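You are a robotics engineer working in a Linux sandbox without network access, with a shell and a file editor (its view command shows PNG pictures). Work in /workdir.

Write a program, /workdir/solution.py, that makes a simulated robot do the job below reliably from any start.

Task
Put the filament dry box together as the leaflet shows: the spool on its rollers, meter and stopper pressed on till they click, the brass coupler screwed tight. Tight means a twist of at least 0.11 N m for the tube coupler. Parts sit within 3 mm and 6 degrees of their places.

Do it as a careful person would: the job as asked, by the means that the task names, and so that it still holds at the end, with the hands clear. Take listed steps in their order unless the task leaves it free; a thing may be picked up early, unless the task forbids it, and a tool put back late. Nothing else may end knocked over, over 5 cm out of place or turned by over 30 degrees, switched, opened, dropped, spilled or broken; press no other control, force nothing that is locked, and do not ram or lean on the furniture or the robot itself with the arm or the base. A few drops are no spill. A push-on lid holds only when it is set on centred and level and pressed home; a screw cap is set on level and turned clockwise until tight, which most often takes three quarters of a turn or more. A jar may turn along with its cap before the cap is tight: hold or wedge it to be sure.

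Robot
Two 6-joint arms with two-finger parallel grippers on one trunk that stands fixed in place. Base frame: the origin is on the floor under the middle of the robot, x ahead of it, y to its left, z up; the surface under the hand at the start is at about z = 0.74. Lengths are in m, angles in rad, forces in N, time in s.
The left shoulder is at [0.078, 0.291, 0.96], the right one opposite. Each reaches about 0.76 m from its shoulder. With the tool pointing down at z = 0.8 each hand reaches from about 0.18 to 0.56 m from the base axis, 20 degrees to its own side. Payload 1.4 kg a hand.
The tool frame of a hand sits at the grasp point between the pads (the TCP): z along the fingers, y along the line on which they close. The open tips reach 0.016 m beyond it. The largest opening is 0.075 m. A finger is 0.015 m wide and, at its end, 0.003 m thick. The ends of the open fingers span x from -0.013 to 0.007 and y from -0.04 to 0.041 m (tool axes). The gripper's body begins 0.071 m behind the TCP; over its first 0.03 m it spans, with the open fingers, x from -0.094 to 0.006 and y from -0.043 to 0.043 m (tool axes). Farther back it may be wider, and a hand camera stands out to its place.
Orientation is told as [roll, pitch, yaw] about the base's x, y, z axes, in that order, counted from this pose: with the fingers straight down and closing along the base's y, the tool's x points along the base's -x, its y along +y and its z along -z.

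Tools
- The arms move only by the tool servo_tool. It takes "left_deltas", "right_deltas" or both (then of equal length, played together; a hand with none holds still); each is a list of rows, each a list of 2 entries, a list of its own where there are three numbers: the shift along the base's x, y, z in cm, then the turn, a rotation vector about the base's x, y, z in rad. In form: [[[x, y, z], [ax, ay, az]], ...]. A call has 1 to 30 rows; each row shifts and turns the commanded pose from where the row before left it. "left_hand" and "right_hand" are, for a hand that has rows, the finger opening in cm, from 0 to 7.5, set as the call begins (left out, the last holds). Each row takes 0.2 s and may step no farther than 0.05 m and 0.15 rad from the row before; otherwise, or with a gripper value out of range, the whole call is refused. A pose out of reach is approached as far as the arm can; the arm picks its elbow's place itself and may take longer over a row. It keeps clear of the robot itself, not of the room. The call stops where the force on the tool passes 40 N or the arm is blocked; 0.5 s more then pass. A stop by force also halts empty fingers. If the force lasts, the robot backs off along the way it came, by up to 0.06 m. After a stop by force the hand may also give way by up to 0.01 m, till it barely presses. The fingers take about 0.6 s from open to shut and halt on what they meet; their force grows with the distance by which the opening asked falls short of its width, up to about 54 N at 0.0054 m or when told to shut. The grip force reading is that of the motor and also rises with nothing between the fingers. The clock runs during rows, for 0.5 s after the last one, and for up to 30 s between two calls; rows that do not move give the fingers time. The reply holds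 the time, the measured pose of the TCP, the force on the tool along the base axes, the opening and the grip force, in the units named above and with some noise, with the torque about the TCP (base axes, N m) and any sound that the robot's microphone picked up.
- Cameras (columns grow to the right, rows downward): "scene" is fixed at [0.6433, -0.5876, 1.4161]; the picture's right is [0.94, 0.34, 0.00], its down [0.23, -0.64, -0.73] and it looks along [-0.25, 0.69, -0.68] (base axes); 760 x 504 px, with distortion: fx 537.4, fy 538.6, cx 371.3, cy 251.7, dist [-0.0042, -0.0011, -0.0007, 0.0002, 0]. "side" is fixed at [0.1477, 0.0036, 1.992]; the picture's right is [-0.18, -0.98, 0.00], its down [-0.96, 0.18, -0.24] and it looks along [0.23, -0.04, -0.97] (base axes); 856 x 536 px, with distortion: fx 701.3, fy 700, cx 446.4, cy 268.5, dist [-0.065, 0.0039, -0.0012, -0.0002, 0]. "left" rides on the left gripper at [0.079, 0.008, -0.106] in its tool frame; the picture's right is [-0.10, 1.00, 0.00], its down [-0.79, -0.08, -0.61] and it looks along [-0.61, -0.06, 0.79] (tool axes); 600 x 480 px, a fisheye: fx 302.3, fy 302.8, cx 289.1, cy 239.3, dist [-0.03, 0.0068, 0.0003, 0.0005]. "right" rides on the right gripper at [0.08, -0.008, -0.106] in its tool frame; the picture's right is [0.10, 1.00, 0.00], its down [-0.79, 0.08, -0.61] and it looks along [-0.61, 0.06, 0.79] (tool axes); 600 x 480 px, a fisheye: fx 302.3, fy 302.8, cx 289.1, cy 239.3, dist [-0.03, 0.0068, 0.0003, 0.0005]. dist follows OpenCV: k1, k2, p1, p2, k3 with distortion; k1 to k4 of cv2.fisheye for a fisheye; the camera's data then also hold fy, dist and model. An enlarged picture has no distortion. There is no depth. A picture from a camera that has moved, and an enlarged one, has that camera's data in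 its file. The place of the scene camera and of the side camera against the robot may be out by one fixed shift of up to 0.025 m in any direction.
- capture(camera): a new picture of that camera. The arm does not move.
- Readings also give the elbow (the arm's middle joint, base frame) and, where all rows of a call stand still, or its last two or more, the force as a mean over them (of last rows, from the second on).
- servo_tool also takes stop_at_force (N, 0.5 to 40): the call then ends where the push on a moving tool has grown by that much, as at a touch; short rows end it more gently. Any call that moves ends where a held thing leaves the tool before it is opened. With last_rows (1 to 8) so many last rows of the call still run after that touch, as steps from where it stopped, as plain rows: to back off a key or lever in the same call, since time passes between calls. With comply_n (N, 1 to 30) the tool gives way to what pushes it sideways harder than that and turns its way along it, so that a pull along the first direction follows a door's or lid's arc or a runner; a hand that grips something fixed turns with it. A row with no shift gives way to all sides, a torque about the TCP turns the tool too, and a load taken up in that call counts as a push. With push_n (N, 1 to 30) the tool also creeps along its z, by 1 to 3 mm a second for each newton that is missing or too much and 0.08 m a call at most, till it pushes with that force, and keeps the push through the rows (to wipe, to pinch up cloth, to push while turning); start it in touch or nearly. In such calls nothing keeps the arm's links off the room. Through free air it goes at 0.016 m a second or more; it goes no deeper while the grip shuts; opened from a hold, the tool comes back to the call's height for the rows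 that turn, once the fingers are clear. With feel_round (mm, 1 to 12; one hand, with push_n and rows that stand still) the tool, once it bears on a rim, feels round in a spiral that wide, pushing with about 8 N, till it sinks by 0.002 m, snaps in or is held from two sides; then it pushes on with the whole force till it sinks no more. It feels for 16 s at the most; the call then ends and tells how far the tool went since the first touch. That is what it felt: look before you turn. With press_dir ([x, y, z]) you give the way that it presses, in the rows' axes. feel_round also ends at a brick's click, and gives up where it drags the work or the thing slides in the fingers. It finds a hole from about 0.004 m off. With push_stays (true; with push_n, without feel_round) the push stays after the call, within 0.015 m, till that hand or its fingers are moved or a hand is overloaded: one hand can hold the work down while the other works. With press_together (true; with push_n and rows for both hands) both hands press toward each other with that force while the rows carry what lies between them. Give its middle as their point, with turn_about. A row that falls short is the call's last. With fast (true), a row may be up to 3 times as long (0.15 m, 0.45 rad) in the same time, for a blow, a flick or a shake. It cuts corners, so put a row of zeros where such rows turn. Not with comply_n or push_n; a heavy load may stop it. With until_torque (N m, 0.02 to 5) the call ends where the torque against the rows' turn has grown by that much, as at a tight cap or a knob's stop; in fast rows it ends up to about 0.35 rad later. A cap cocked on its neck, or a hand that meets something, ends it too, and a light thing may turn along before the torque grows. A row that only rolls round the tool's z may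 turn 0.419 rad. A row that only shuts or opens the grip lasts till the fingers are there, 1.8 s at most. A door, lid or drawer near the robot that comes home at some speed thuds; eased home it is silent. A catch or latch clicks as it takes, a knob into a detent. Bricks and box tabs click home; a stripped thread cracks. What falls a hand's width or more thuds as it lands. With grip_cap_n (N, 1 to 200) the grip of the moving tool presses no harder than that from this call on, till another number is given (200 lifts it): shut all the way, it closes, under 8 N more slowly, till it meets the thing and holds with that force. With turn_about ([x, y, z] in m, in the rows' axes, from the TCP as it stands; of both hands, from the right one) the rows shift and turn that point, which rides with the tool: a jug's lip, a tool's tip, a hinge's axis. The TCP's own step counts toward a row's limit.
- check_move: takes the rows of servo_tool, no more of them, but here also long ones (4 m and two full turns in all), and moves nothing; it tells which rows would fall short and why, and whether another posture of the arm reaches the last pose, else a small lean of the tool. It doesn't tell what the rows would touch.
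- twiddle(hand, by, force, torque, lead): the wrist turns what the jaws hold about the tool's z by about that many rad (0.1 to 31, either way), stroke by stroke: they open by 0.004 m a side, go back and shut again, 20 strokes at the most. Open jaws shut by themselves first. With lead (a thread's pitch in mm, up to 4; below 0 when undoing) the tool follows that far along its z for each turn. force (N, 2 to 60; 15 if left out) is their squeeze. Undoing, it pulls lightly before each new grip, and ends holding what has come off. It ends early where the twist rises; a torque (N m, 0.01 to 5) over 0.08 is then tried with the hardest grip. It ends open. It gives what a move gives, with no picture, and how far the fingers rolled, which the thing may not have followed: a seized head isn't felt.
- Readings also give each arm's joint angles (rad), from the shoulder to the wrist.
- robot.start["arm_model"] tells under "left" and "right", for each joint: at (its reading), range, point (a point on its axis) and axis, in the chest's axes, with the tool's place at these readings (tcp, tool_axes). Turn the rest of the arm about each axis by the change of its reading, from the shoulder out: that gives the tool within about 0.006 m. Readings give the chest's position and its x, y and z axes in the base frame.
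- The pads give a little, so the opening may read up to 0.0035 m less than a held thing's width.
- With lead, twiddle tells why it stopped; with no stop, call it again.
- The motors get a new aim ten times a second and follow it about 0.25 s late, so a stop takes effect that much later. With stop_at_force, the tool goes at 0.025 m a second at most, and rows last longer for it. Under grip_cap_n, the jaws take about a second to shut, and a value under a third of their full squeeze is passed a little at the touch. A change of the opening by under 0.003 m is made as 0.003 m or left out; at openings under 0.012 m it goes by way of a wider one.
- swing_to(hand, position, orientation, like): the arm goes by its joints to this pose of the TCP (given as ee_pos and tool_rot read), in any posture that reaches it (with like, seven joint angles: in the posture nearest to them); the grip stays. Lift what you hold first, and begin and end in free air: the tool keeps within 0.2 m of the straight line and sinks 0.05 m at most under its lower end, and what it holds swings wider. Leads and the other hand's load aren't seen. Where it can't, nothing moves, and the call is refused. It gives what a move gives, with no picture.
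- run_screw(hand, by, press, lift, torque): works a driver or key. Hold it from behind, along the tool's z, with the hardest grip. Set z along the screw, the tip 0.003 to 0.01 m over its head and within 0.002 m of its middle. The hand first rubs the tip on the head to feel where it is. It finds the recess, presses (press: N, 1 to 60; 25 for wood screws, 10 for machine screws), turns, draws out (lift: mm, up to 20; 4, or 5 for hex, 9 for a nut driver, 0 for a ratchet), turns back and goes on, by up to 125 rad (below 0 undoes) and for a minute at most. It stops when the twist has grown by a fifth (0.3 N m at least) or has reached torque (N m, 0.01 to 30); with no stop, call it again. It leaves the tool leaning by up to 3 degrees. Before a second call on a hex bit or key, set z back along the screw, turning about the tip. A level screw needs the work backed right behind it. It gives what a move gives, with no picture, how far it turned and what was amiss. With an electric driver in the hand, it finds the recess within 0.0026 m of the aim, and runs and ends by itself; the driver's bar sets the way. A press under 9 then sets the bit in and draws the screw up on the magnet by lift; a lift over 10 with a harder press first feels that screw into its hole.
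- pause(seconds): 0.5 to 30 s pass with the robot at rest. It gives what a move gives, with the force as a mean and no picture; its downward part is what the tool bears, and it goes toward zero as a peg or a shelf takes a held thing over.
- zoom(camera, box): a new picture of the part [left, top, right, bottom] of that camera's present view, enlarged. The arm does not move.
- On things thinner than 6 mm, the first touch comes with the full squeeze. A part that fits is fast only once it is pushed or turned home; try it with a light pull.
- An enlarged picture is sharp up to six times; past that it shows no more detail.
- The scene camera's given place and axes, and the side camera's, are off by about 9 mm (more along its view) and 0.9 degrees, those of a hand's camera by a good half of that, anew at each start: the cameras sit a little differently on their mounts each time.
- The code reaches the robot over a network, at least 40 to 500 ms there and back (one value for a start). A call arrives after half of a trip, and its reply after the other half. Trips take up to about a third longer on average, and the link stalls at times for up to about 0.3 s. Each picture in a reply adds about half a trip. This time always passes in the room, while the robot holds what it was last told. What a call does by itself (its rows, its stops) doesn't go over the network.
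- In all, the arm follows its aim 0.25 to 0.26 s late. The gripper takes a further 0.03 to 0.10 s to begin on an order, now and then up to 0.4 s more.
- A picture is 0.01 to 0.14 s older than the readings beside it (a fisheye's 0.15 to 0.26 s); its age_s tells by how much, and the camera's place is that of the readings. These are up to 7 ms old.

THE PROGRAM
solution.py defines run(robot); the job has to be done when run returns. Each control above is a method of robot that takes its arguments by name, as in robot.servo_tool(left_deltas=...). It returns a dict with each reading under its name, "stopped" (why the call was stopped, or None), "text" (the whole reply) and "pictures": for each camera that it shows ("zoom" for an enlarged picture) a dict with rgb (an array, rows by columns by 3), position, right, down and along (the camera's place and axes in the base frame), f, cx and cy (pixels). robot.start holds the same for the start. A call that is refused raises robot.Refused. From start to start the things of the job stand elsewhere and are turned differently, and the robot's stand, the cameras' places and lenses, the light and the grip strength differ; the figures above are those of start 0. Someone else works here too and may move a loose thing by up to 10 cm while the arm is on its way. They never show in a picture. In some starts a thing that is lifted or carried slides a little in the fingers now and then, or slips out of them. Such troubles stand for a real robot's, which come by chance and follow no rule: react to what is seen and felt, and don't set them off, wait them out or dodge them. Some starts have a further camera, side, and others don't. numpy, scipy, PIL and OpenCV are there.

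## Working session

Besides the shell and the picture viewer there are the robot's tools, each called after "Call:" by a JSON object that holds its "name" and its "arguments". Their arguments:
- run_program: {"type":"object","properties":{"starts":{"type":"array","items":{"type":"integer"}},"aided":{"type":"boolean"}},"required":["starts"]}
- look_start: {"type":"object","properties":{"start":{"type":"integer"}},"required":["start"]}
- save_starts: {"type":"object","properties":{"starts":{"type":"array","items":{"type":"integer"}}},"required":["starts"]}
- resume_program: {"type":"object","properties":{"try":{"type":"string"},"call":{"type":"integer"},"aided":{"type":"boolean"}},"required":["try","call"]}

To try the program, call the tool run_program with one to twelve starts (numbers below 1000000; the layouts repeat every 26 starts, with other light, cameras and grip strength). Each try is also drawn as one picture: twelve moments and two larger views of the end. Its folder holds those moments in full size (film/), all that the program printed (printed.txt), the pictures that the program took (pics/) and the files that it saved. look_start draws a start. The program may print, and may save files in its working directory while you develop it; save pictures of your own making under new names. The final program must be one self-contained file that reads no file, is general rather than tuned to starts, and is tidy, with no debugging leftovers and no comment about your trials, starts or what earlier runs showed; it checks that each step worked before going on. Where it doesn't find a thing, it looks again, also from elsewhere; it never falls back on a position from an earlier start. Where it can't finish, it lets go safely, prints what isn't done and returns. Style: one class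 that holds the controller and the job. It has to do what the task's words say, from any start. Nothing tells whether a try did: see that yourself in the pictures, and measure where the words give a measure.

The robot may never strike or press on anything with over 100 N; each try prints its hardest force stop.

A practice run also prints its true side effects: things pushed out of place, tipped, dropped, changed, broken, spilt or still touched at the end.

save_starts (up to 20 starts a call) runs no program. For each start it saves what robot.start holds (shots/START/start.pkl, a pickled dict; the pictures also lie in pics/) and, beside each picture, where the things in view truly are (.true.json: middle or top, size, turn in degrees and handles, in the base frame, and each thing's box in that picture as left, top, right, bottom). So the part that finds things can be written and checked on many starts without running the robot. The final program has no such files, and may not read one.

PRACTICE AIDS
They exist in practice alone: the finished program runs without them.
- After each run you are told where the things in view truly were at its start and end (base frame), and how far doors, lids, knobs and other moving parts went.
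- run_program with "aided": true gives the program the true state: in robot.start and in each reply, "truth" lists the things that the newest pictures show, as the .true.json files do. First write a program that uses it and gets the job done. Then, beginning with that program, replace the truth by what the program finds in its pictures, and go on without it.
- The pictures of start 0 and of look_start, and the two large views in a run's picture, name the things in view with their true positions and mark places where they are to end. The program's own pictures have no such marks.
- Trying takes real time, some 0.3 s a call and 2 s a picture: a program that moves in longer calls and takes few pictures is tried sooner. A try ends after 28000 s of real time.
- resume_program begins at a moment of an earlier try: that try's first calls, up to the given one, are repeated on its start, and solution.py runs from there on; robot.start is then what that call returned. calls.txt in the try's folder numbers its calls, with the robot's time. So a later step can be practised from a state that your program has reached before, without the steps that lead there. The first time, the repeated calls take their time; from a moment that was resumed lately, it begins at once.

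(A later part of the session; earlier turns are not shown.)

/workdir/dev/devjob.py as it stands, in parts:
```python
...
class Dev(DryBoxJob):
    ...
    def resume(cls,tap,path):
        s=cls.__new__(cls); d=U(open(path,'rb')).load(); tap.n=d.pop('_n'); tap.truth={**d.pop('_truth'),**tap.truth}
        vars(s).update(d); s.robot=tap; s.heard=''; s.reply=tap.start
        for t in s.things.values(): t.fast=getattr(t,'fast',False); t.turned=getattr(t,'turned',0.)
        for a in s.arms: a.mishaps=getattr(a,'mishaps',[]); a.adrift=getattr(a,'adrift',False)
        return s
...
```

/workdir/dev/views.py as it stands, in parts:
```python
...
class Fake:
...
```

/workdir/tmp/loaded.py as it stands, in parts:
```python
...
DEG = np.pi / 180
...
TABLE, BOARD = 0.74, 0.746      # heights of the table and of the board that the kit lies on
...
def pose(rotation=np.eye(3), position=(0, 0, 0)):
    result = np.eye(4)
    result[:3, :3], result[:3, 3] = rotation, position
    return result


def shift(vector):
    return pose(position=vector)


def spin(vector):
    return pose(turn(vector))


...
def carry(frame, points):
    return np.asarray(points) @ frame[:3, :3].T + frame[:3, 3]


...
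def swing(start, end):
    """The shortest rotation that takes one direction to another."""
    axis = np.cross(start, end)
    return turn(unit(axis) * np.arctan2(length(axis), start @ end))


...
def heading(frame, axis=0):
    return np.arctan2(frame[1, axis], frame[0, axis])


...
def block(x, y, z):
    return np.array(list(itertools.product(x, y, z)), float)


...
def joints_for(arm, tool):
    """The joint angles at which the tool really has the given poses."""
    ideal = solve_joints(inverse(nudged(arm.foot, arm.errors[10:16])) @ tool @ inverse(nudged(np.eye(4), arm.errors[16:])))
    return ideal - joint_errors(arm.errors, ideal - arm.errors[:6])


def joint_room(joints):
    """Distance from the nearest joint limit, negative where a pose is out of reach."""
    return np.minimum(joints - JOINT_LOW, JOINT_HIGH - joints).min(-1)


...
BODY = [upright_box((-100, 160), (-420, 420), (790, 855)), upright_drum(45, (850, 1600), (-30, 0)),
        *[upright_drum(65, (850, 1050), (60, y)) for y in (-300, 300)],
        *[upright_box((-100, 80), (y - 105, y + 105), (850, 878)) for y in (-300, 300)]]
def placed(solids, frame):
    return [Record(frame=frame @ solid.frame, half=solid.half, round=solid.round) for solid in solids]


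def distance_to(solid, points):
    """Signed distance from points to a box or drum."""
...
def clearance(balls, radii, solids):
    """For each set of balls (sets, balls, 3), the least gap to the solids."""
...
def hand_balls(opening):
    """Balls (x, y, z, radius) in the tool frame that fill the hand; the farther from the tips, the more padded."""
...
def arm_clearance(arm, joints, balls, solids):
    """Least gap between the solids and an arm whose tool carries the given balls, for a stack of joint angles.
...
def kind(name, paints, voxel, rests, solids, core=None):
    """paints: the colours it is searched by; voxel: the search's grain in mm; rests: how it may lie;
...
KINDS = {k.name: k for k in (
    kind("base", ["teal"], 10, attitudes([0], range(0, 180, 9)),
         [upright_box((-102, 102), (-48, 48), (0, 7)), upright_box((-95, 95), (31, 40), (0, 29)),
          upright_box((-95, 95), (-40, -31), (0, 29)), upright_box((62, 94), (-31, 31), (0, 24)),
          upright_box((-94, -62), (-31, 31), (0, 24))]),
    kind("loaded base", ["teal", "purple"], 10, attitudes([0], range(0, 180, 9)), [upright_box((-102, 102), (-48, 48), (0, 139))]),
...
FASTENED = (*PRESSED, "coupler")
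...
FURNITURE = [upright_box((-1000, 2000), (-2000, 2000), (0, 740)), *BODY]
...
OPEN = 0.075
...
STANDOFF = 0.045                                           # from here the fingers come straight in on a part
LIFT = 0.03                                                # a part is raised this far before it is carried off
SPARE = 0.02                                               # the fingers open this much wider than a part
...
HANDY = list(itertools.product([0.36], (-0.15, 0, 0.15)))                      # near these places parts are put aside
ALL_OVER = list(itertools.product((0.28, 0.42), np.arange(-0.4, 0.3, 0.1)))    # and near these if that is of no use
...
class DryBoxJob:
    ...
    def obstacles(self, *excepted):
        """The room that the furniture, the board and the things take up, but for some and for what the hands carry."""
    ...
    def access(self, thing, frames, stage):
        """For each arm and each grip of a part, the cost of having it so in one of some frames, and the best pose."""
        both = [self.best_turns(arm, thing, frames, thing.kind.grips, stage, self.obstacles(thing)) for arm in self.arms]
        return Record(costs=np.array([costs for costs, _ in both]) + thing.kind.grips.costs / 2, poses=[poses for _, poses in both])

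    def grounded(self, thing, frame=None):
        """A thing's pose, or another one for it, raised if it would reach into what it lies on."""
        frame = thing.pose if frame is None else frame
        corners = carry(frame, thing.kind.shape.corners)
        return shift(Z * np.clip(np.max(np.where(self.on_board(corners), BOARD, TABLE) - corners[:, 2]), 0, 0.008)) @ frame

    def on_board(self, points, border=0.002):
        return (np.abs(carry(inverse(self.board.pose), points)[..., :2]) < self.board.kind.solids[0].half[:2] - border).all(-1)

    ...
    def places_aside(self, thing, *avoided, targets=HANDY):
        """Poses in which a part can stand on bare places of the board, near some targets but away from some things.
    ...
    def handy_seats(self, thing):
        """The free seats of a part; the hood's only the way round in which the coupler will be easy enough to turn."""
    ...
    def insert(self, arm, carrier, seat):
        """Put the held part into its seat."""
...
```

View /workdir/tmp/m.png

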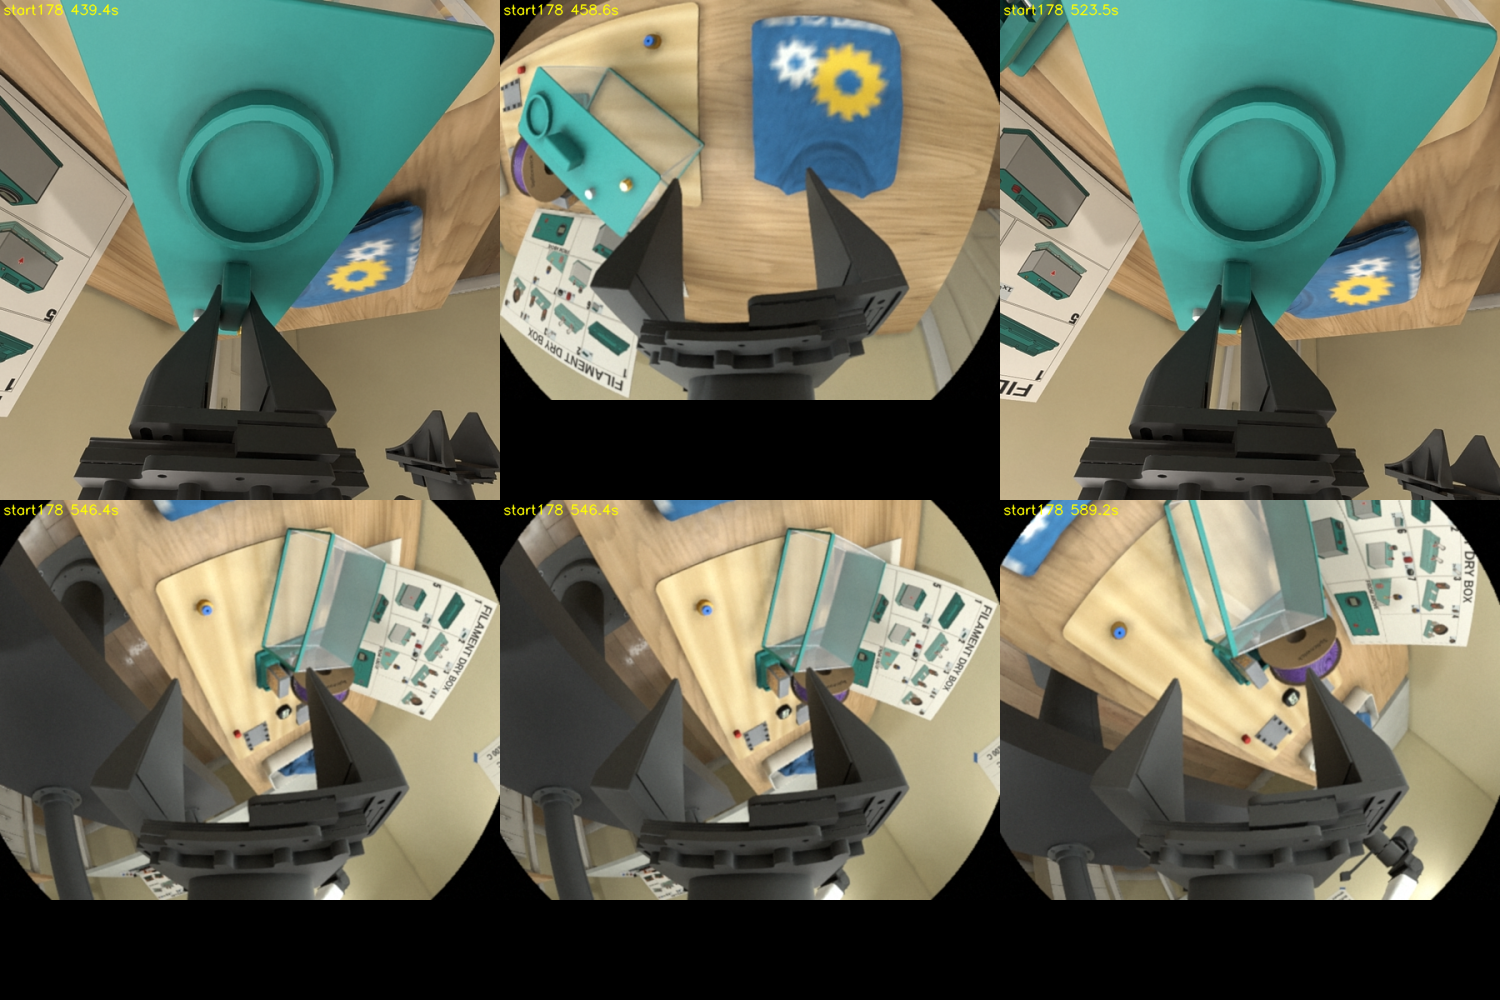

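```bash
cd /workdir; cat > tmp/h178.py <<'EOF'
import sys,time; sys.path.insert(0,'/workdir/dev')
from views import *
np.set_printoptions(precision=3,suppress=True,linewidth=190)
job=Dev.resume(Fake(),'runs/052_start178/state_end.pkl'); job.lost=[]
h=job.things['hood']; print(h.pose); 
for n,t in job.things.items(): print(n,t.pose[:3,3],round(heading(t.pose)/DEG),t.carrier and t.carrier.name)
print('board',job.board.pose[:3,3],heading(job.board.pose)/DEG)
G=h.kind.grips
tk=job.access(h,[job.grounded(h)],'take'); st=job.access(h,job.handy_seats(h),'seat')
for a in range(2):
    print(job.arms[a].name,'take',[(k,round(G.widths[k]*1e3),round(float(c),1)) for k,c in enumerate(tk.costs[a]) if np.isfinite(c)])
    print(job.arms[a].name,'seat',[k for k,c in enumerate(st.costs[a]) if np.isfinite(c)])
solids=job.obstacles(h)
for k in range(84,len(G.tools)):
    tool=job.grounded(h)@G.tools[k]
    if tool[2,2]>.1: continue
    out=[]
    for arm in job.arms:
        stops=np.array([tool,tool@shift(-Z*STANDOFF),shift(Z*LIFT)@tool]); J=joints_for(arm,stops)
        hb=hand_balls(min(G.widths[k]+SPARE,OPEN))
        gaps={n:arm_clearance(arm,J,hb,placed(t.kind.solids,t.pose)).min() for n,t in job.things.items() if t is not h}
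        gaps['furn']=arm_clearance(arm,J,hb,FURNITURE+placed(job.board.kind.solids,job.board.pose)).min()
        out.append(f"{arm.name} room {joint_room(J).min():.2f} "+' '.join(f'{n}:{g*1e3:.0f}' for n,g in gaps.items() if g<.002))
    print(k,round(G.widths[k]*1e3),tool[:3,3],'z',tool[:3,2],' | '.join(out))
for T in (HANDY,ALL_OVER):
    P=job.places_aside(h,targets=T); print(len(P),'places',[(p[:2,3].round(2).tolist(),p[:3,2].round(1).tolist()) for p in P][:30])
EOF
python3 tmp/h178.py 2>&1 | cut -c1-900
```

```text
[[ 0.504  0.082  0.86   0.424]
 [ 0.846  0.155 -0.511  0.101]
 [-0.175  0.984  0.009  0.798]
 [ 0.     0.     0.     1.   ]]
base [ 0.446 -0.122  0.747] 172 None
hood [0.424 0.101 0.798] 59 None
leaflet [ 0.593 -0.147  0.743] 3 None
spool [ 0.446 -0.121  0.826] -11 base
basket [ 0.435 -0.639  0.741] -180 None
meter [ 0.391 -0.29   0.756] -98 None
stopper [ 0.261 -0.27   0.755] 0 None
coupler [0.295 0.074 0.753] 0 None
roller 1 [ 0.481 -0.127  0.769] -9 base
roller 2 [ 0.411 -0.116  0.769] -6 base
cartridge 1 [ 0.369 -0.111  0.786] -8 base
cartridge 2 [ 0.524 -0.132  0.786] 171 base
shirts [0.381 0.294 0.739] 95 None
board [ 0.388 -0.151  0.74 ] -91.60182733471797
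left take []
left seat [84, 85, 86, 87, 88, 89, 90, 91]
right take [(92, 2, 5.2), (93, 2, 2.2), (94, 2, 2.0), (95, 2, 1.9)]
right seat [0, 1, 2, 15, 16, 17, 18, 19, 20, 21, 22, 23, 36, 37, 38, 39, 40, 41, 42, 43, 44, 45, 46, 47, 63, 64, 65, 66, 67, 68, 85, 86, 87, 89, 90, 91]
88 44 [0.561 0.022 0.812] z [-0.082 -0.155 -0.984] left room -0.28  | right room -0.25 spool:-16
89 44 [0.563 0.021 0.812] z [-0.23  -0.064 -0.971] left room -0.28  | right room -0.25 spool:-29
90 44 [0.564 0.02  0.811] z [-0.371  0.029 -0.928] left room -0.28  | right room -0.29 spool:-39
91 44 [0.565 0.019 0.81 ] z [-0.501  0.121 -0.857] left room -0.36  | right room -0.36 spool:-38 cartridge 1:1 cartridge 2:-2
92 2 [0.383 0.015 0.822] z [ 0.703 -0.52  -0.485] left room -0.74 base:-4 leaflet:-4 spool:-4 basket:-4 meter:-4 stopper:-4 coupler:-4 roller 1:-4 roller 2:-4 cartridge 1:-4 cartridge 2:-4 shirts:-4 furn:-4 | right room 0.18 coupler:1
93 2 [0.384 0.015 0.824] z [ 0.55  -0.471 -0.69 ] left room -0.74  | right room 0.25 
94 2 [0.383 0.016 0.825] z [ 0.452 -0.431 -0.781] left room -0.76  | right room 0.24 
95 2 [0.381 0.017 0.826] z [ 0.359 -0.39  -0.848] left room -0.79  | right room 0.22 
100 2 [0.481 0.18  0.788] z [ 0.703 -0.52  -0.485] left room -1.05 shirts:-34 furn:-18 | right room -0.25 coupler:-5 shirts:-1 furn:-13
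101 2 [0.483 0.18  0.79 ] z [ 0.55  -0.471 -0.69 ] left room -0.93 shirts:-26 | right room -0.25 
102 2 [0.481 0.181 0.791] z [ 0.452 -0.431 -0.781] left room -0.87 shirts:-12 | right room -0.25 
103 2 [0.479 0.182 0.792] z [ 0.359 -0.39  -0.848] left room -0.83 shirts:1 | right room -0.25 
4 places [([0.44, 0.04], [0.0, 0.0, 1.0]), ([0.35, 0.0], [0.0, 0.0, 1.0]), ([0.44, 0.04], [0.0, 0.0, 1.0]), ([0.35, 0.0], [0.0, 0.0, 1.0])]
34 places [([0.29, 0.0], [0.0, 0.0, 1.0]), ([0.42, 0.07], [0.0, 0.0, 1.0]), ([0.35, 0.0], [0.0, 0.0, 1.0]), ([0.39, -0.0], [0.0, 0.0, 1.0]), ([0.33, 0.0], [0.0, 0.0, 1.0]), ([0.36, 0.04], [0.0, 0.0, 1.0]), ([0.44, 0.04], [0.0, 0.0, 1.0]), ([0.38, 0.06], [0.0, 0.0, 1.0]), ([0.48, 0.04], [0.0, 0.0, 1.0]), ([0.44, 0.06], [0.0, 0.0, 1.0]), ([0.42, 0.04], [0.0, 0.0, 1.0]), ([0.29, 0.0], [0.0, 0.0, 1.0]), ([0.42, 0.07], [0.0, 0.0, 1.0]), ([0.35, 0.0], [0.0, 0.0, 1.0]), ([0.39, -0.0], [0.0, 0.0, 1.0]), ([0.33, 0.0], [0.0, 0.0, 1.0]), ([0.36, 0.04], [0.0, 0.0, 1.0]), ([0.44, 0.04], [0.0, 0.0, 1.0]), ([0.38, 0.06], [0.0, 0.0, 1.0]), ([0.48, 0.04], [0.0, 0.0, 1.0]), ([0.44, 0.06], [0.0, 0.0, 1.0]), ([0.42, 0.04], [0.0, 0.0, 1.0]), ([0.35, 0.1], [0.9, -0.5, -0.0]), ([0.4, 0.1], [0.9, -0.5, -0.0]), ([0.34, 0.05], [1.0, 0.2, -0.0]), ([0.39, 0.05], [1.0, 0.2, -0.0]), ([0.4, -0.01], [0.5, 0.9, -0.0]), 
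```

```bash
cd /workdir; cat > tmp/h178b.py <<'EOF'
import sys,time; sys.path.insert(0,'/workdir/dev')
from views import *
np.set_printoptions(precision=3,suppress=True,linewidth=190)
job=Dev.resume(Fake(),'runs/052_start178/state_end.pkl'); job.lost=[]
h=job.things['hood']
tk=job.access(h,[job.grounded(h)],'take'); st=job.access(h,job.handy_seats(h),'seat')
P=[p for p in job.places_aside(h,targets=ALL_OVER) if p[2,2]<.5]
def show(p):
    a=job.access(h,[p],'take')
    return (tk.costs+a.costs).min(),(a.costs+st.costs).min()
for p in P:
    c=carry(p,Z*.075); print('place',c[:2],'lid dir',round(np.arctan2(p[1,2],p[0,2])/DEG),'put %.1f onward %.1f'%show(p))
face=1; down=swing(h.pose[:3,1],Z); rest=pose(down@h.pose[:3,:3]); yaw0=np.arctan2(rest[1,2],rest[0,2])
solids=job.obstacles(h)[len(FURNITURE)+1:]+BODY
t=time.time()
for yaw in range(-180,180,30):
    out=[]
    for x in np.arange(.26,.56,.04):
        for y in np.arange(-.02,.2,.04):
            R=spin(Z*(yaw*DEG-yaw0))@rest; p=shift(np.array([x,y,BOARD+.044])-carry(R,Z*.075))@R
            cen=carry(p,h.kind.balls[:,:3]); room=min((distance_to(s,cen+Z*.008)-h.kind.balls[:,3]).min() for s in solids)
            if room>0:
                a,b=show(p)
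                if np.isfinite(a+b) or np.isfinite(b): out.append(f'({x:.2f},{y:.2f}) r{room*1e3:.0f} {a:.1f}/{b:.1f}')
    print(yaw,out)
print(time.time()-t)
EOF
python3 tmp/h178b.py 2>&1 | cut -c1-500
```

```text
place [0.416 0.062] lid dir -31 put inf onward inf
place [0.461 0.061] lid dir -31 put 3.6 onward inf
place [0.416 0.071] lid dir 14 put inf onward inf
place [0.461 0.07 ] lid dir 14 put inf onward inf
place [0.434 0.05 ] lid dir 59 put inf onward 4.7
place [0.441 0.05 ] lid dir 104 put inf onward inf
place [0.416 0.069] lid dir 149 put inf onward 2.3
place [0.461 0.068] lid dir 149 put inf onward inf
place [0.417 0.061] lid dir -166 put inf onward 4.8
place [0.462 0.059] lid dir -166 put inf onward 1.6
place [0.427 0.05 ] lid dir -121 put inf onward inf
place [0.436 0.051] lid dir -76 put inf onward inf
-180 ['(0.38,0.06) r12 inf/7.0', '(0.42,0.10) r4 inf/2.2', '(0.46,0.06) r33 inf/1.6', '(0.46,0.10) r7 inf/1.6', '(0.50,0.02) r3 inf/1.6', '(0.50,0.06) r18 inf/1.6', '(0.50,0.10) r11 inf/1.6']
-150 ['(0.42,0.06) r22 inf/2.2', '(0.46,0.06) r26 inf/1.6']
-120 ['(0.42,0.06) r11 inf/1.9', '(0.46,0.10) r0 inf/2.0', '(0.50,0.10) r3 inf/10.5']
-90 ['(0.42,0.10) r21 inf/10.5', '(0.46,0.10) r28 inf/10.9']
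-60 ['(0.42,0.10) r4 inf/9.5']
-30 []
0 ['(0.38,0.06) r6 inf/10.7']
30 ['(0.42,0.06) r18 inf/10.7']
60 ['(0.42,0.06) r11 inf/4.5', '(0.42,0.10) r2 inf/4.5', '(0.46,0.02) r2 inf/6.6', '(0.46,0.06) r20 inf/6.4', '(0.46,0.10) r6 inf/6.3', '(0.50,0.10) r2 inf/10.8']
90 ['(0.42,0.02) r14 inf/4.6', '(0.42,0.06) r19 inf/4.5', '(0.42,0.10) r20 inf/4.5', '(0.46,0.02) r15 inf/4.5', '(0.46,0.06) r32 inf/4.5', '(0.46,0.10) r26 inf/4.5']
120 []
150 ['(0.38,0.06) r11 inf/6.1', '(0.42,0.06) r20 inf/1.8', '(0.46,0.06) r25 inf/2.1']
1.624892234802246
```

```bash
cd /workdir; grep -l "hood can't be grasped" runs/0[3-5]*/log.txt | tr '\n' ' '; echo; cat > tmp/hbfs.py <<'EOF'
import sys,time; sys.path.insert(0,'/workdir/dev')
from views import *
import multiprocessing as mp
np.set_printoptions(precision=2,suppress=True,linewidth=190)
def one(run):
    try: job=Dev.resume(Fake(),f'runs/{run}/state_end.pkl')
    except Exception as e: return f'{run} {e!r}'
    job.lost=[]; h=job.things['hood']; h.kind=KINDS['hood']; out=[f'== {run} centre {carry(h.pose,Z*.075)} lid {h.pose[:3,2]} base {job.things["base"].pose[:2,3]}']
    for drop in (False,True):
        if drop:
            for n in FASTENED: job.things[n].pose=shift(-Z)@job.things[n].pose
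        tk=job.access(h,[job.grounded(h)],'take'); st=job.access(h,job.handy_seats(h),'seat')
        solids=job.obstacles(h)[len(FURNITURE)+1:]+BODY; nodes=[]
        for side in (1,-1):
          for yaw in range(-180,180,15):
            R=spin(Z*yaw*DEG)@spin(Y*np.pi/2)@spin(Z*side*np.pi/2)
            for x in np.arange(.24,.6,.03):
                for y in np.arange(-.5,.4,.03):
                    p=shift(np.array([x,y,BOARD+.044])-carry(R,Z*.075))@R
                    if not job.on_board(carry(p,block((-.04,.04),(0,),(.04,.12)))).all(): continue
                    cen=carry(p,h.kind.balls[::2,:3])+Z*.008
                    if clearance(cen[None],h.kind.balls[::2,3],solids)[0]>.008: nodes.append(p)
        A=[np.isfinite(job.access(h,[p],'take').costs) for p in nodes]
        have=np.isfinite(tk.costs); goal=np.isfinite(st.costs); depth=0; msg=None
        while msg is None:
            if (have&goal).any(): msg=f'solved with {depth} put-downs'
            else:
                new=have.copy()
                for a in A:
                    if (a&have).any(): new|=a
                if (new==have).all(): msg=f'stuck at depth {depth} with {[np.flatnonzero(x).tolist() for x in have]}'
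                have=new; depth+=1
        out.append(f'   small parts away {drop}: {len(nodes)} nodes, take {[np.flatnonzero(np.isfinite(x)).tolist() for x in tk.costs]} {msg}')
    return '\n'.join(out)
if __name__=='__main__':
    with mp.Pool(2) as p:
        for r in p.imap(one,sys.argv[1:]): print(r,flush=True)
EOF
timeout 500 python3 tmp/hbfs.py $(grep -l "hood can't be grasped" runs/0[3-5]*/log.txt | cut -d/ -f2) 2>&1 | cut -c1-300
```

```text
runs/031_start42/log.txt runs/035_start0/log.txt runs/035_start4/log.txt runs/035_start55/log.txt runs/036_start47/log.txt runs/036_start55/log.txt runs/039_start14/log.txt runs/039_start19/log.txt runs/039_start22/log.txt runs/052_start178/log.txt 
== 031_start42 centre [0.38 0.1  0.82] lid [ 0.01 -0.01  1.  ] base [0.38 0.1 ]
   small parts away False: 2534 nodes, take [[], []] stuck at depth 0 with [[], []]
   small parts away True: 2934 nodes, take [[], []] stuck at depth 0 with [[], []]
== 035_start0 centre [0.49 0.23 0.79] lid [ 0.01  1.   -0.02] base [ 0.48 -0.06]
   small parts away False: 111 nodes, take [[20, 21, 22, 88, 89, 90, 91], []] solved with 0 put-downs
   small parts away True: 114 nodes, take [[20, 21, 22, 88, 89, 90, 91], []] solved with 0 put-downs
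== 035_start4 centre [0.43 0.25 0.79] lid [-0.11  0.99 -0.01] base [0.48 0.02]
   small parts away False: 240 nodes, take [[19, 20, 21, 22, 23, 24, 88, 89, 90, 91, 103], []] solved with 0 put-downs
   small parts away True: 472 nodes, take [[19, 20, 21, 22, 23, 24, 88, 89, 90, 91, 103], []] solved with 0 put-downs
== 035_start55 centre [0.47 0.26 0.79] lid [-0.35  0.94  0.  ] base [0.5  0.08]
   small parts away False: 90 nodes, take [[16, 17, 18, 19, 20, 21, 22, 23, 24, 88, 89, 90, 91], []] stuck at depth 1 with [[16, 17, 18, 19, 20, 21, 22, 23, 24, 88, 89, 90, 91, 93, 94, 95, 101, 102, 103], [16, 17, 18, 19, 20]]
   small parts away True: 157 nodes, take [[16, 17, 18, 19, 20, 21, 22, 23, 24, 88, 89, 90, 91], []] stuck at depth 1 with [[16, 17, 18, 19, 20, 21, 22, 23, 24, 88, 89, 90, 91, 93, 94, 95, 101, 102, 103], [16, 17, 18, 19, 20, 93, 94, 95]]
== 036_start47 centre [0.4  0.11 0.8 ] lid [ 0.01 -0.99  0.13] base [ 0.43 -0.1 ]
   small parts away False: 232 nodes, take [[84, 85, 97, 98, 99, 105, 106, 107], [36, 37, 38, 39, 40, 41]] solved with 0 put-downs
   small parts away True: 487 nodes, take [[84, 85, 97, 98, 99, 105, 106, 107], [36, 37, 38, 39, 40, 41]] solved with 0 put-downs
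== 036_start55 centre [0.46 0.15 0.81] lid [-0.05  0.93 -0.36] base [0.5  0.08]
   small parts away False: 95 nodes, take [[20, 88, 89, 90, 91, 102, 103], []] stuck at depth 1 with [[16, 17, 18, 19, 20, 21, 22, 23, 24, 88, 89, 90, 91, 93, 94, 95, 101, 102, 103], [16, 17, 18, 19, 20]]
   small parts away True: 154 nodes, take [[20, 88, 89, 90, 91, 102, 103], []] stuck at depth 1 with [[16, 17, 18, 19, 20, 21, 22, 23, 24, 88, 89, 90, 91, 93, 94, 95, 101, 102, 103], [16, 17, 18, 19, 20, 93, 94, 95]]
== 039_start14 centre [0.37 0.21 0.79] lid [-0.08 -1.   -0.  ] base [0.41 0.01]
   small parts away False: 453 nodes, take [[93, 94, 95, 101, 102, 103], []] solved with 1 put-downs
   small parts away True: 753 nodes, take [[93, 94, 95, 101, 102, 103], []] solved with 1 put-downs
== 039_start19 centre [0.38 0.16 0.8 ] lid [ 0.14 -0.97  0.2 ] base [ 0.39 -0.01]
   small parts away False: 20 nodes, take [[88, 93, 94, 95, 102, 103], [20]] solved with 1 put-downs
   small parts away True: 59 nodes, take [[88, 93, 94, 95, 102, 103], [20]] solved with 1 put-downs
== 039_start22 centre [0.45 0.04 0.79] lid [ 0.79 -0.61  0.03] base [ 0.45 -0.12]
   small parts away False: 324 nodes, take [[], [93, 94, 95]] solved with 2 put-downs
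   small parts away True: 599 nodes, take [[], [93, 94, 95]] solved with 1 put-downs
== 052_start178 centre [0.49 0.06 0.8 ] lid [ 0.86 -0.51  0.01] base [ 0.45 -0.12]
   small parts away False: 329 nodes, take [[], [92, 93, 94, 95]] solved with 2 put-downs
   small parts away True: 601 nodes, take [[], [92, 93, 94, 95]] solved with 1 put-downs
```

```bash
cd /workdir; cmp solution.py bak/final_050.py && echo "solution = final_050"; ls bak | tail -30; cat dev/build.sh; wc -l src/*.py
```

```text
solution = final_050
sol_upset.py
src_029
src_030
src_031
src_032
src_033
src_034
src_035
src_036
src_037
src_038
src_039
src_040
src_041
src_042
src_043
src_044
src_045
src_047
src_048
src_049
src_050
src_052
src_2234
src_s10a
src_s5a
src_s6a
src_s7a
src_s8a
src_s9a
#!/bin/sh
# build the self-contained program
cat /workdir/src/[a-j]*.py > /workdir/tmp/final.py && python3 -c "
import ast;s=open('/workdir/tmp/final.py').read();ast.parse(s);print(len(s.split('\n')),'lines, widest',max(map(len,s.split('\n'))))"
   137 src/a_geometry.py
   248 src/b_fit.py
    88 src/c_models.py
   219 src/d_arms.py
   184 src/e_kinds.py
   207 src/f_search.py
   368 src/g_control.py
   262 src/h_survey.py
   340 src/i_hands.py
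   296 src/j_job.py
  2349 total
```

```bash
cd /workdir; cat src/i_hands.py
```

```text
    # ------------------------------------------------------------ choosing a grasp

    def effort(self, arm, tools, openings, solids, rise, margin=0.06):
        """Cost of each tool pose for coming in along the fingers and for lifting from there; inf where it can't be.

        Postures like those in which something has gone wrong cost more.
        """
        stops = [tools, tools @ shift(-Z * 0.02), tools @ shift(-Z * STANDOFF), shift(Z * rise / 2) @ tools, shift(Z * rise) @ tools]
        joints = joints_for(arm, np.array(stops))
        rooms, gap = joint_room(joints), np.full(len(tools), -1.0)
        for opening in np.unique(openings):
            chosen = (rooms.min(0) > margin) & (openings == opening) & (tools[:, 2, 2] < 0.1)
            if chosen.any():
                gaps = arm_clearance(arm, joints[:, chosen].reshape(-1, 6), hand_balls(opening), solids)
                gap[chosen] = gaps.reshape(len(stops), -1).min(0)
        cost = np.full(len(tools), np.inf)
        good = gap > (margin - 0.06) / 15
        eyes, spots = (stops[2][good] @ arm.mount)[:, :3, 3], tools[good, :3, 3]
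        blind = 0.8 * ~in_sight(eyes, spots + Z * 0.015, solids) + 3 * ~in_sight(eyes, spots - Z * 0.02, BODY)
        tilt = np.arccos(np.clip(-tools[good, 2, 2], -1, 1))
        cost[good] = (tilt ** 2 + 10 * np.maximum(tilt - 0.88, 0) + 2 * tools[good, 2, 1] ** 2 + blind
                      + 4 * np.maximum(0.25 - rooms[0, good], 0) + 5 * np.maximum(0.16 - rooms.min(0)[good], 0)
                      + 120 * np.maximum(0.006 - gap[good], 0) + np.maximum(1.2 - joints[0, good, 2], 0)
                      + sum(np.exp(-length((joints[0, good] - mishap) / 0.4) ** 2) for mishap in arm.mishaps))
        return cost

    def best_turns(self, arm, thing, frames, grips, stage, solids, margin=0.06):
        """For each grip, the least cost of having a part so in one of some frames, and the pose that has it.

        stage is "take", "seat" or "screw". Screwing costs less where the hand can turn on for long.
        """
        poses = np.concatenate([frame @ thing.kind.turns for frame in frames])
        tools = poses[None] @ grips.tools[:, None]
        openings = np.minimum(grips.widths + SPARE / (2 if stage == "seat" else 1), OPEN)
        rise = {"seat": thing.kind.looks[0], "screw": 0.005}.get(stage, max(LIFT, self.depth_in_seat(thing, frames[0])))
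        costs = self.effort(arm, tools.reshape(-1, 4, 4), np.repeat(openings, len(poses)), solids, rise, margin)
        costs = costs.reshape(tools.shape[:2])
        if stage == "screw":
            steps = np.cumprod([np.isfinite(np.roll(costs, k, 1)) for k in range(1, STROKE + 1)], 0).sum(0)
            costs = np.where(steps > 1, costs + STROKE / np.maximum(steps, 1), np.inf)
        return costs.min(1), poses[costs.argmin(1)]

    def depth_in_seat(self, thing, frame):
        """How far a part in some pose has to go up to be clear of its seat."""
        offsets = [(frame - seat)[:3, 3] for seat in self.free_seats(thing)[1]]
        return max([0] + [thing.kind.looks[0] - offset[2] for offset in offsets if length(offset[:2]) < 0.04 and offset[2] > -0.03])

    def access(self, thing, frames, stage):
        """For each arm and each grip of a part, the cost of having it so in one of some frames, and the best pose."""
        both = [self.best_turns(arm, thing, frames, thing.kind.grips, stage, self.obstacles(thing)) for arm in self.arms]
        return Record(costs=np.array([costs for costs, _ in both]) + thing.kind.grips.costs / 2, poses=[poses for _, poses in both])

    def grounded(self, thing, frame=None):
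        """A thing's pose, or another one for it, raised if it would reach into what it lies on."""
        frame = thing.pose if frame is None else frame
        corners = carry(frame, thing.kind.shape.corners)
        return shift(Z * np.clip(np.max(np.where(self.on_board(corners), BOARD, TABLE) - corners[:, 2]), 0, 0.008)) @ frame

    def on_board(self, points, border=0.002):
        return (np.abs(carry(inverse(self.board.pose), points)[..., :2]) < self.board.kind.solids[0].half[:2] - border).all(-1)

    def joined(self, thing, taking, setting, carrier):
        """The cheapest way to take a part and to set it down with one grip."""
        costs = taking.costs + setting.costs
        arm, k = np.unravel_index(costs.argmin(), costs.shape)
        return Record(thing=thing, arm=self.arms[arm], cost=costs[arm, k], width=thing.kind.grips.widths[k], carrier=carrier,
                      grip=inverse(self.grounded(thing)) @ taking.poses[arm][k] @ thing.kind.grips.tools[k],
                      seat=inverse(carrier.pose) @ setting.poses[arm][k])

    def places_aside(self, thing, *avoided, targets=HANDY):
        """Poses in which a part can stand on bare places of the board, near some targets but away from some things.

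        Where any place will do, it may also stay the way that it lies, and its ends may hang over the board's edge.
        """
        spots = carry(self.board.pose, block(np.arange(-0.27, 0.28, 0.015), np.arange(-0.135, 0.14, 0.015), (0.006,)))
        solids = self.obstacles(thing)[len(FURNITURE) + 1:] + BODY
        apart = np.min([length(spots - other.pose[:3, 3]) for other in (self.things["base"], *avoided)], 0)
        places, rests, face = [], thing.kind.stands, np.abs(thing.pose[2, :3]).argmax()
        if targets is ALL_OVER and abs(thing.pose[2, face]) > np.cos(25 * DEG):
            down = swing(thing.pose[:3, face] * np.sign(thing.pose[2, face]), Z) if face < 2 else np.eye(3)
            rests = rests + yawed(45, 360, pose(down @ thing.pose[:3, :3]))
        for rest in rests:
            middle = carry(rest, thing.kind.shape.centre)
            rest = shift(-np.r_[middle[:2], carry(rest, thing.kind.shape.corners)[:, 2].min()]) @ rest
            centres, radii = carry(rest, thing.kind.balls[:, :3]), thing.kind.balls[:, 3]
            outline, low = spots[:, None] + centres * [1, 1, 0] + Z * 0.008, centres[:, 2] - radii < 0.01
            low &= length(centres[:, :2]) < (0.04 if targets is ALL_OVER else 1)
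            room = np.min([(distance_to(solid, outline) - radii).min(1) for solid in solids], 0)
            usable = (room > 0.015) & self.on_board(outline[:, low], radii[low, None] + 0.004).all(1)
            for target in targets:
                merit = np.minimum(room, 0.06) + 0.5 * np.minimum(apart, 0.17) - 0.1 * len(targets) * length(spots[:, :2] - target)
                place = shift(spots[np.where(usable, merit, -9).argmax()]) @ rest
                if usable.any() and not any(np.allclose(place, other, atol=0.04) for other in places):
                    places.append(place)
        return places

    def handy_seats(self, thing):
        """The free seats of a part; the hood's only the way round in which the coupler will be easy enough to turn."""
        seats, coupler, costs = self.free_seats(thing)[1], self.things["coupler"], []
        if thing.name != "hood":
            return seats
        for seat in seats:
            with self.supposing({"hood": seat}):
                costs.append(self.access(coupler, self.free_seats(coupler)[1], "screw").costs.min())
        return [seat for seat, cost in zip(seats, costs) if cost <= max(min(costs) + 0.2, HARD_TO_TURN)]

    def own_move(self, thing, targets):
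        """The cheapest way to start a part toward its seat: straight there, or to a place where it can be grasped anew."""
        carrier, seats = self.free_seats(thing)[0], self.handy_seats(thing)
        if thing.kind is UPSET_METER:      # it has to lie face up first
            carrier, seats = self.board, [place for place in self.places_aside(thing, targets=targets) if place[2, 2] > 0.7]
        taking, seating = self.access(thing, [self.grounded(thing)], "take"), self.access(thing, seats, "seat")
        plans = [self.joined(thing, taking, seating, carrier)]
        if plans[0].cost > 1.5 * DETOUR and np.isfinite(taking.costs.min() + seating.costs.min()):
            stages = [self.access(thing, [place], "take") for place in self.places_aside(thing, targets=targets)
                      if length(between(place, thing.pose) * np.repeat([1, 0.1], 3)) > 0.03]
            onward = [(stage.costs + seating.costs).min() + DETOUR for stage in stages]
            for stage, cost in zip(stages, onward):
                plans.append(self.joined(thing, taking, stage, self.board))
                plans[-1].cost += min(cost, *((stage.costs + other.costs).min() + DETOUR + rest for other, rest in zip(stages, onward)))
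        return cheapest(plans)

    @contextlib.contextmanager
    def supposing(self, poses):
        """Plan as if some things had other poses, given by their names."""
        real = {name: self.things[name].pose for name in poses}
        for name in poses:
            self.things[name].pose = poses[name]
        try:
            yield
        finally:
            for name in poses:
                self.things[name].pose = real[name]

    def cost_if(self, thing, poses, targets=HANDY):
        with self.supposing(poses):
            return self.own_move(thing, targets).cost

    def making_way(self, other, thing, poses, targets=HANDY):
        """The move of a loose part to the place where it best lets a part be fitted, with some poses supposed by then."""
        taking = self.access(other, [self.grounded(other)], "take")
        places = self.places_aside(other, thing, other, targets=targets) if np.isfinite(taking.costs.min()) else []
        plans = sorted((self.joined(other, taking, self.access(other, [place], "take"), self.board) for place in places),
                       key=lambda plan: plan.cost)[:8]
        for plan in plans:
            if np.isfinite(plan.cost):
                plan.cost += self.cost_if(thing, {**poses, other.name: self.board.pose @ plan.seat}, targets)
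        return cheapest(plans)

    def clearing(self, thing, targets):
        """A move that takes one of one or two loose parts out of the way of another."""
        ends = [frame[:2, 3] for frame in (thing.pose, *self.free_seats(thing)[1])]
        near = [other for other in self.things.values() if other is not thing and other.kind.name in SEATS and other.carrier is None
                and length(ends - other.pose[:2, 3]).min() < 0.15 + other.kind.size / 2]
        for count in (1, 2):
            plans = []
            for group in itertools.combinations(near, count):
                gone = {other.name: shift(-Z) @ other.pose for other in group}
                if np.isfinite(self.cost_if(thing, gone, targets)):
                    plans += [self.making_way(other, thing, gone, targets) for other in group]
            if np.isfinite(cheapest(plans).cost):
                break
        return cheapest(plans)

    def fetching(self):
        """A move that takes a loose small part out from behind the base, if the finished box would be badly in its way."""
        finished = {name: self.free_seats(self.things[name])[1][0] for name in PARTS if name not in FASTENED}
        hood_seats = self.handy_seats(self.things["hood"])
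        for thing in (self.things[name] for name in FASTENED if self.things[name].carrier is None):
            later = min(self.cost_if(thing, {**finished, "hood": seat}) for seat in hood_seats)
            if later > DETOUR:
                plan = self.making_way(thing, thing, finished)
                if plan.cost + DETOUR / 2 < later:
                    return plan
        return cheapest([])

    def plan(self, thing):
        """The next move that brings a part nearer to being home."""
        if thing.carrier:
            gripping = self.access(thing, [thing.pose], "screw")
            ways = [lambda: self.joined(thing, gripping, gripping, thing.carrier)]
        else:
            ways = [self.fetching] * (thing.name not in FASTENED)
            ways += [functools.partial(way, thing, targets) for targets in (HANDY, ALL_OVER) for way in (self.own_move, self.clearing)]
        for way in ways:
            plan = way()
            if np.isfinite(plan.cost):
                return plan
        raise self.missing(thing, "can't be grasped as it seems to lie")

    # ------------------------------------------------------------ taking and setting down

    def grasp(self, plan):
        """Shut the fingers on a part as planned."""
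        arm, thing = plan.arm, plan.thing
        self.choose(arm)
        self.travel(arm, joints_for(arm, self.grounded(thing) @ plan.grip @ shift(-Z * STANDOFF)), min(plan.width + SPARE, OPEN))
        if not self.examine(arm, thing):
            raise Trouble(f"the {thing.name} lies otherwise than it seemed")
        arm.engaged = True
        self.glide(arm, thing.pose @ plan.grip @ shift(-Z * 0.022))
        self.settle(arm, thing.pose @ plan.grip @ shift(-Z * 0.022), within=(2 * MM, 4 * MM, 0.04), tries=3)
        self.glide(arm, thing.pose @ plan.grip, 0.006, fine=True)
        self.refit(thing, self.close_up(arm, thing), (0.0015, 0.03))
        self.settle(arm, thing.pose @ plan.grip, within=(1.8 * MM, 1.5 * MM, 0.05), tries=5)
        if length(carry(true_tool(arm), PAD) - carry(thing.pose @ plan.grip, PAD)) > OFF_GRIP:
            raise Trouble(f"the fingers don't come to rest at the {thing.name}")
        self.clasp(arm, thing, plan.width, plan.grip)

    def lift(self, arm):
        depth = self.depth_in_seat(arm.held, arm.held.pose)
        self.back_off(arm, Z * (depth if depth > 0.005 else LIFT))
        arm.engaged = False
        self.check_hold(arm)

    def clasp(self, arm, thing, width, grip):
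        """Shut the fingers on a part: the pads centre it and turn it square to their faces."""
        self.grip(arm, 0, grip_cap_n=thing.kind.squeeze)
        if abs(arm.opening - width + MM) > 4 * MM:
            raise self.missing(thing, "was missed by the fingers")
        seen, planned = inverse(true_tool(arm)) @ thing.pose, inverse(grip)
        square = pose(swing(seen[:3, :3] @ planned[1, :3], Y)) @ shift(-PAD) @ seen
        arm.held, arm.width, arm.load, arm.origin = thing, arm.opening, thing.kind.weight, true_tool(arm)
        arm.grasp = shift(PAD + Y * (planned[1, 3] - square[1, 3])) @ square

    def check_hold(self, arm):
        """See how the part sits in the fingers now: it can slide between the pads and swivel on them, a heavy one far."""
        thing = arm.held
        view = self.close_up(arm, thing)
        tool = true_tool(arm, view.joints)
        for swivel in (0, *FAR_SWIVELS * (thing.kind.weight > 1)):
            grasp, lever = shift(PAD) @ spin(Y * swivel) @ shift(-PAD) @ arm.grasp, np.eye(6)
            lever[:3, 3:] = np.cross(np.eye(3), grasp[:3, 3] - PAD).T
            motions = (np.kron(np.eye(2), tool[:3, :3]) @ lever)[:, [0, 2, 1, 3, 4, 5]]
            slides = np.r_[np.outer([0, 0.005, 0.01, 0.015], -motions[2, :2]), 0.004 * ring(6)]
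            steps = np.c_[slides, [0] * 4 + [0.15, -0.15] * 3] @ motions[:, [0, 1, 4]].T
            found = self.best_fit(thing, view, tool @ grasp, motions * [0.0015, 0.0015, 0.0005, 0.01, 0.03, 0.015],
                                  motions * [0.003, 0.003, 0.0005, 0.015, 0.1, 0.02], steps, 3, PLAIN)
            if found.support >= (1.5 * SURE if swivel else SURE):
                arm.grasp = inverse(tool) @ found.pose
                return self.shift_to(thing, found.pose)

    def pose_for(self, arm, frames, stage):
        """Of some frames and their like, the one that the held part can best be brought to; aside it may be askew."""
        for swivel in [0] * bool(frames) + [-ASKEW, ASKEW] * (bool(frames) and stage == "take"):
            tool = inverse(arm.grasp) @ shift(PAD) @ spin(Y * swivel) @ shift(-PAD)
            held = Record(tools=tool[None], widths=np.array([arm.width]))
            costs, poses = self.best_turns(arm, arm.held, frames, held, stage, self.obstacles(), 0.012)
            if np.isfinite(costs[0]):
                return self.grounded(arm.held, poses[0] @ tool @ arm.grasp)
        raise NoWay(f"the {arm.held.name} can't be set down from this grasp")

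    @staticmethod
    def over(arm, frame, height):
        """The tool's pose that holds its part at a height over a frame."""
        return shift(Z * height) @ frame @ inverse(arm.grasp)

    def compare(self, arm, carrier, seat):
        """Look at the held part and at its seat."""
        self.check_hold(arm)
        view = self.look_at(arm, (carrier.pose @ seat)[:3, 3], 0.05 + arm.held.kind.size / 3)
        if not self.track(carrier, view) and not arm.engaged:
            raise self.missing(carrier)

    @staticmethod
    def foot_of(arm):
        """The middle of the held part's lowest level, in the tool frame."""
        thing = arm.held
        middle = carry(thing.pose, thing.kind.shape.centre)
        return carry(inverse(true_tool(arm)), np.r_[middle[:2], carry(thing.pose, thing.kind.shape.corners)[:, 2].min()])

    def height_over(self, arm, frame):
        return arm.held.pose[2, 3] - frame[2, 3]

    def dip(self, arm, carrier, seat):
        """Line the held part up just over its seat's rim till the pictures show it so, and take it just under the rim.

        That last move is made by the shoulder alone, which keeps it on course.
        """
        rim = arm.held.kind.rim
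        for tolerance in np.array([0.7, 0.9, 0.9, 1.1, 1.3, 1.5]) * MM:
            self.compare(arm, carrier, seat)
            foot = self.foot_of(arm)
            fall = tool_slopes(arm, arm.joints, carry(true_tool(arm), foot))[:3, 1]
            hover = shift(fall / fall[2] * HOVER) @ self.over(arm, carrier.pose @ seat, rim)
            if not self.settle(arm, hover, foot, (tolerance, 2.5 * MM, 0.04), 5, fall):
                break
        step = (rim - 0.003 - self.height_over(arm, carrier.pose @ seat)) / fall[2]
        self.drive(arm, arm.joints + np.outer([0.5, 1], np.eye(6)[1] * step), fine=True, free=False)

    def lower(self, arm, frame, beyond=0.004):
        """Let the held part down toward a frame in short steps, till it is there or bears on something."""
        withheld = 0
        while withheld < np.clip(self.height_over(arm, frame), 0.003, 0.006):
            before = self.height_over(arm, frame)
            step = min(0.006, before + beyond)
            if step < 0.003:
                break
            with contextlib.suppress(NoWay):
                self.glide(arm, self.over(arm, frame, before - step), 0.0031, fine=True, free=False)
            withheld = max(0, withheld + 0.8 * step - before + self.height_over(arm, frame))

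    def bear_down(self, arm):
        """Press straight down with the fingertips, harder and harder, till something snaps in."""
        start, lead = true_tool(arm), np.zeros(6)
        for force in PRESSING:
            if "snap" in self.heard:
                break
            sunk = (carry(true_tool(arm), TIPS) - carry(start, TIPS)) * Z
            joints = joints_for(arm, shift(sunk) @ start)
            lead = lead + 0.5 * (joints - arm.joints)
            goal = joints + lead + self.give(arm, joints, TIPS, -Z * force)
            with contextlib.suppress(Bump):
                self.send(arm, [*strides(arm.command, goal, 0.002 * force), goal, goal])

    def release(self, arm, spare=SPARE / 2):
        """Let go without a jolt, and draw the hand back."""
        arm.load = 0.0
        self.relax(arm)
        arm.held = None
        self.grip(arm, arm.opening + spare)
        self.back_off(arm, -true_tool(arm)[:3, 2] * STANDOFF)
        arm.engaged = False

    def back_off(self, arm, step):
        """Shift the tool by as much of a step as the arm can."""
        for share in (1, 0.75, 0.5, 0.25):
            with contextlib.suppress(NoWay):
                return self.glide(arm, shift(step * share) @ true_tool(arm), 0.006)

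    def put_aside(self, arm, place):
        """Stand the held part on a place."""
        thing = arm.held
        self.travel(arm, joints_for(arm, self.over(arm, place, max(LIFT, self.depth_in_seat(thing, place)))))
        self.check_hold(arm)
        self.glide(arm, self.over(arm, place, 0.008), 0.006)
        self.lower(arm, place, 0.01)
        self.release(arm, SPARE)
        self.examine(arm, thing)
```

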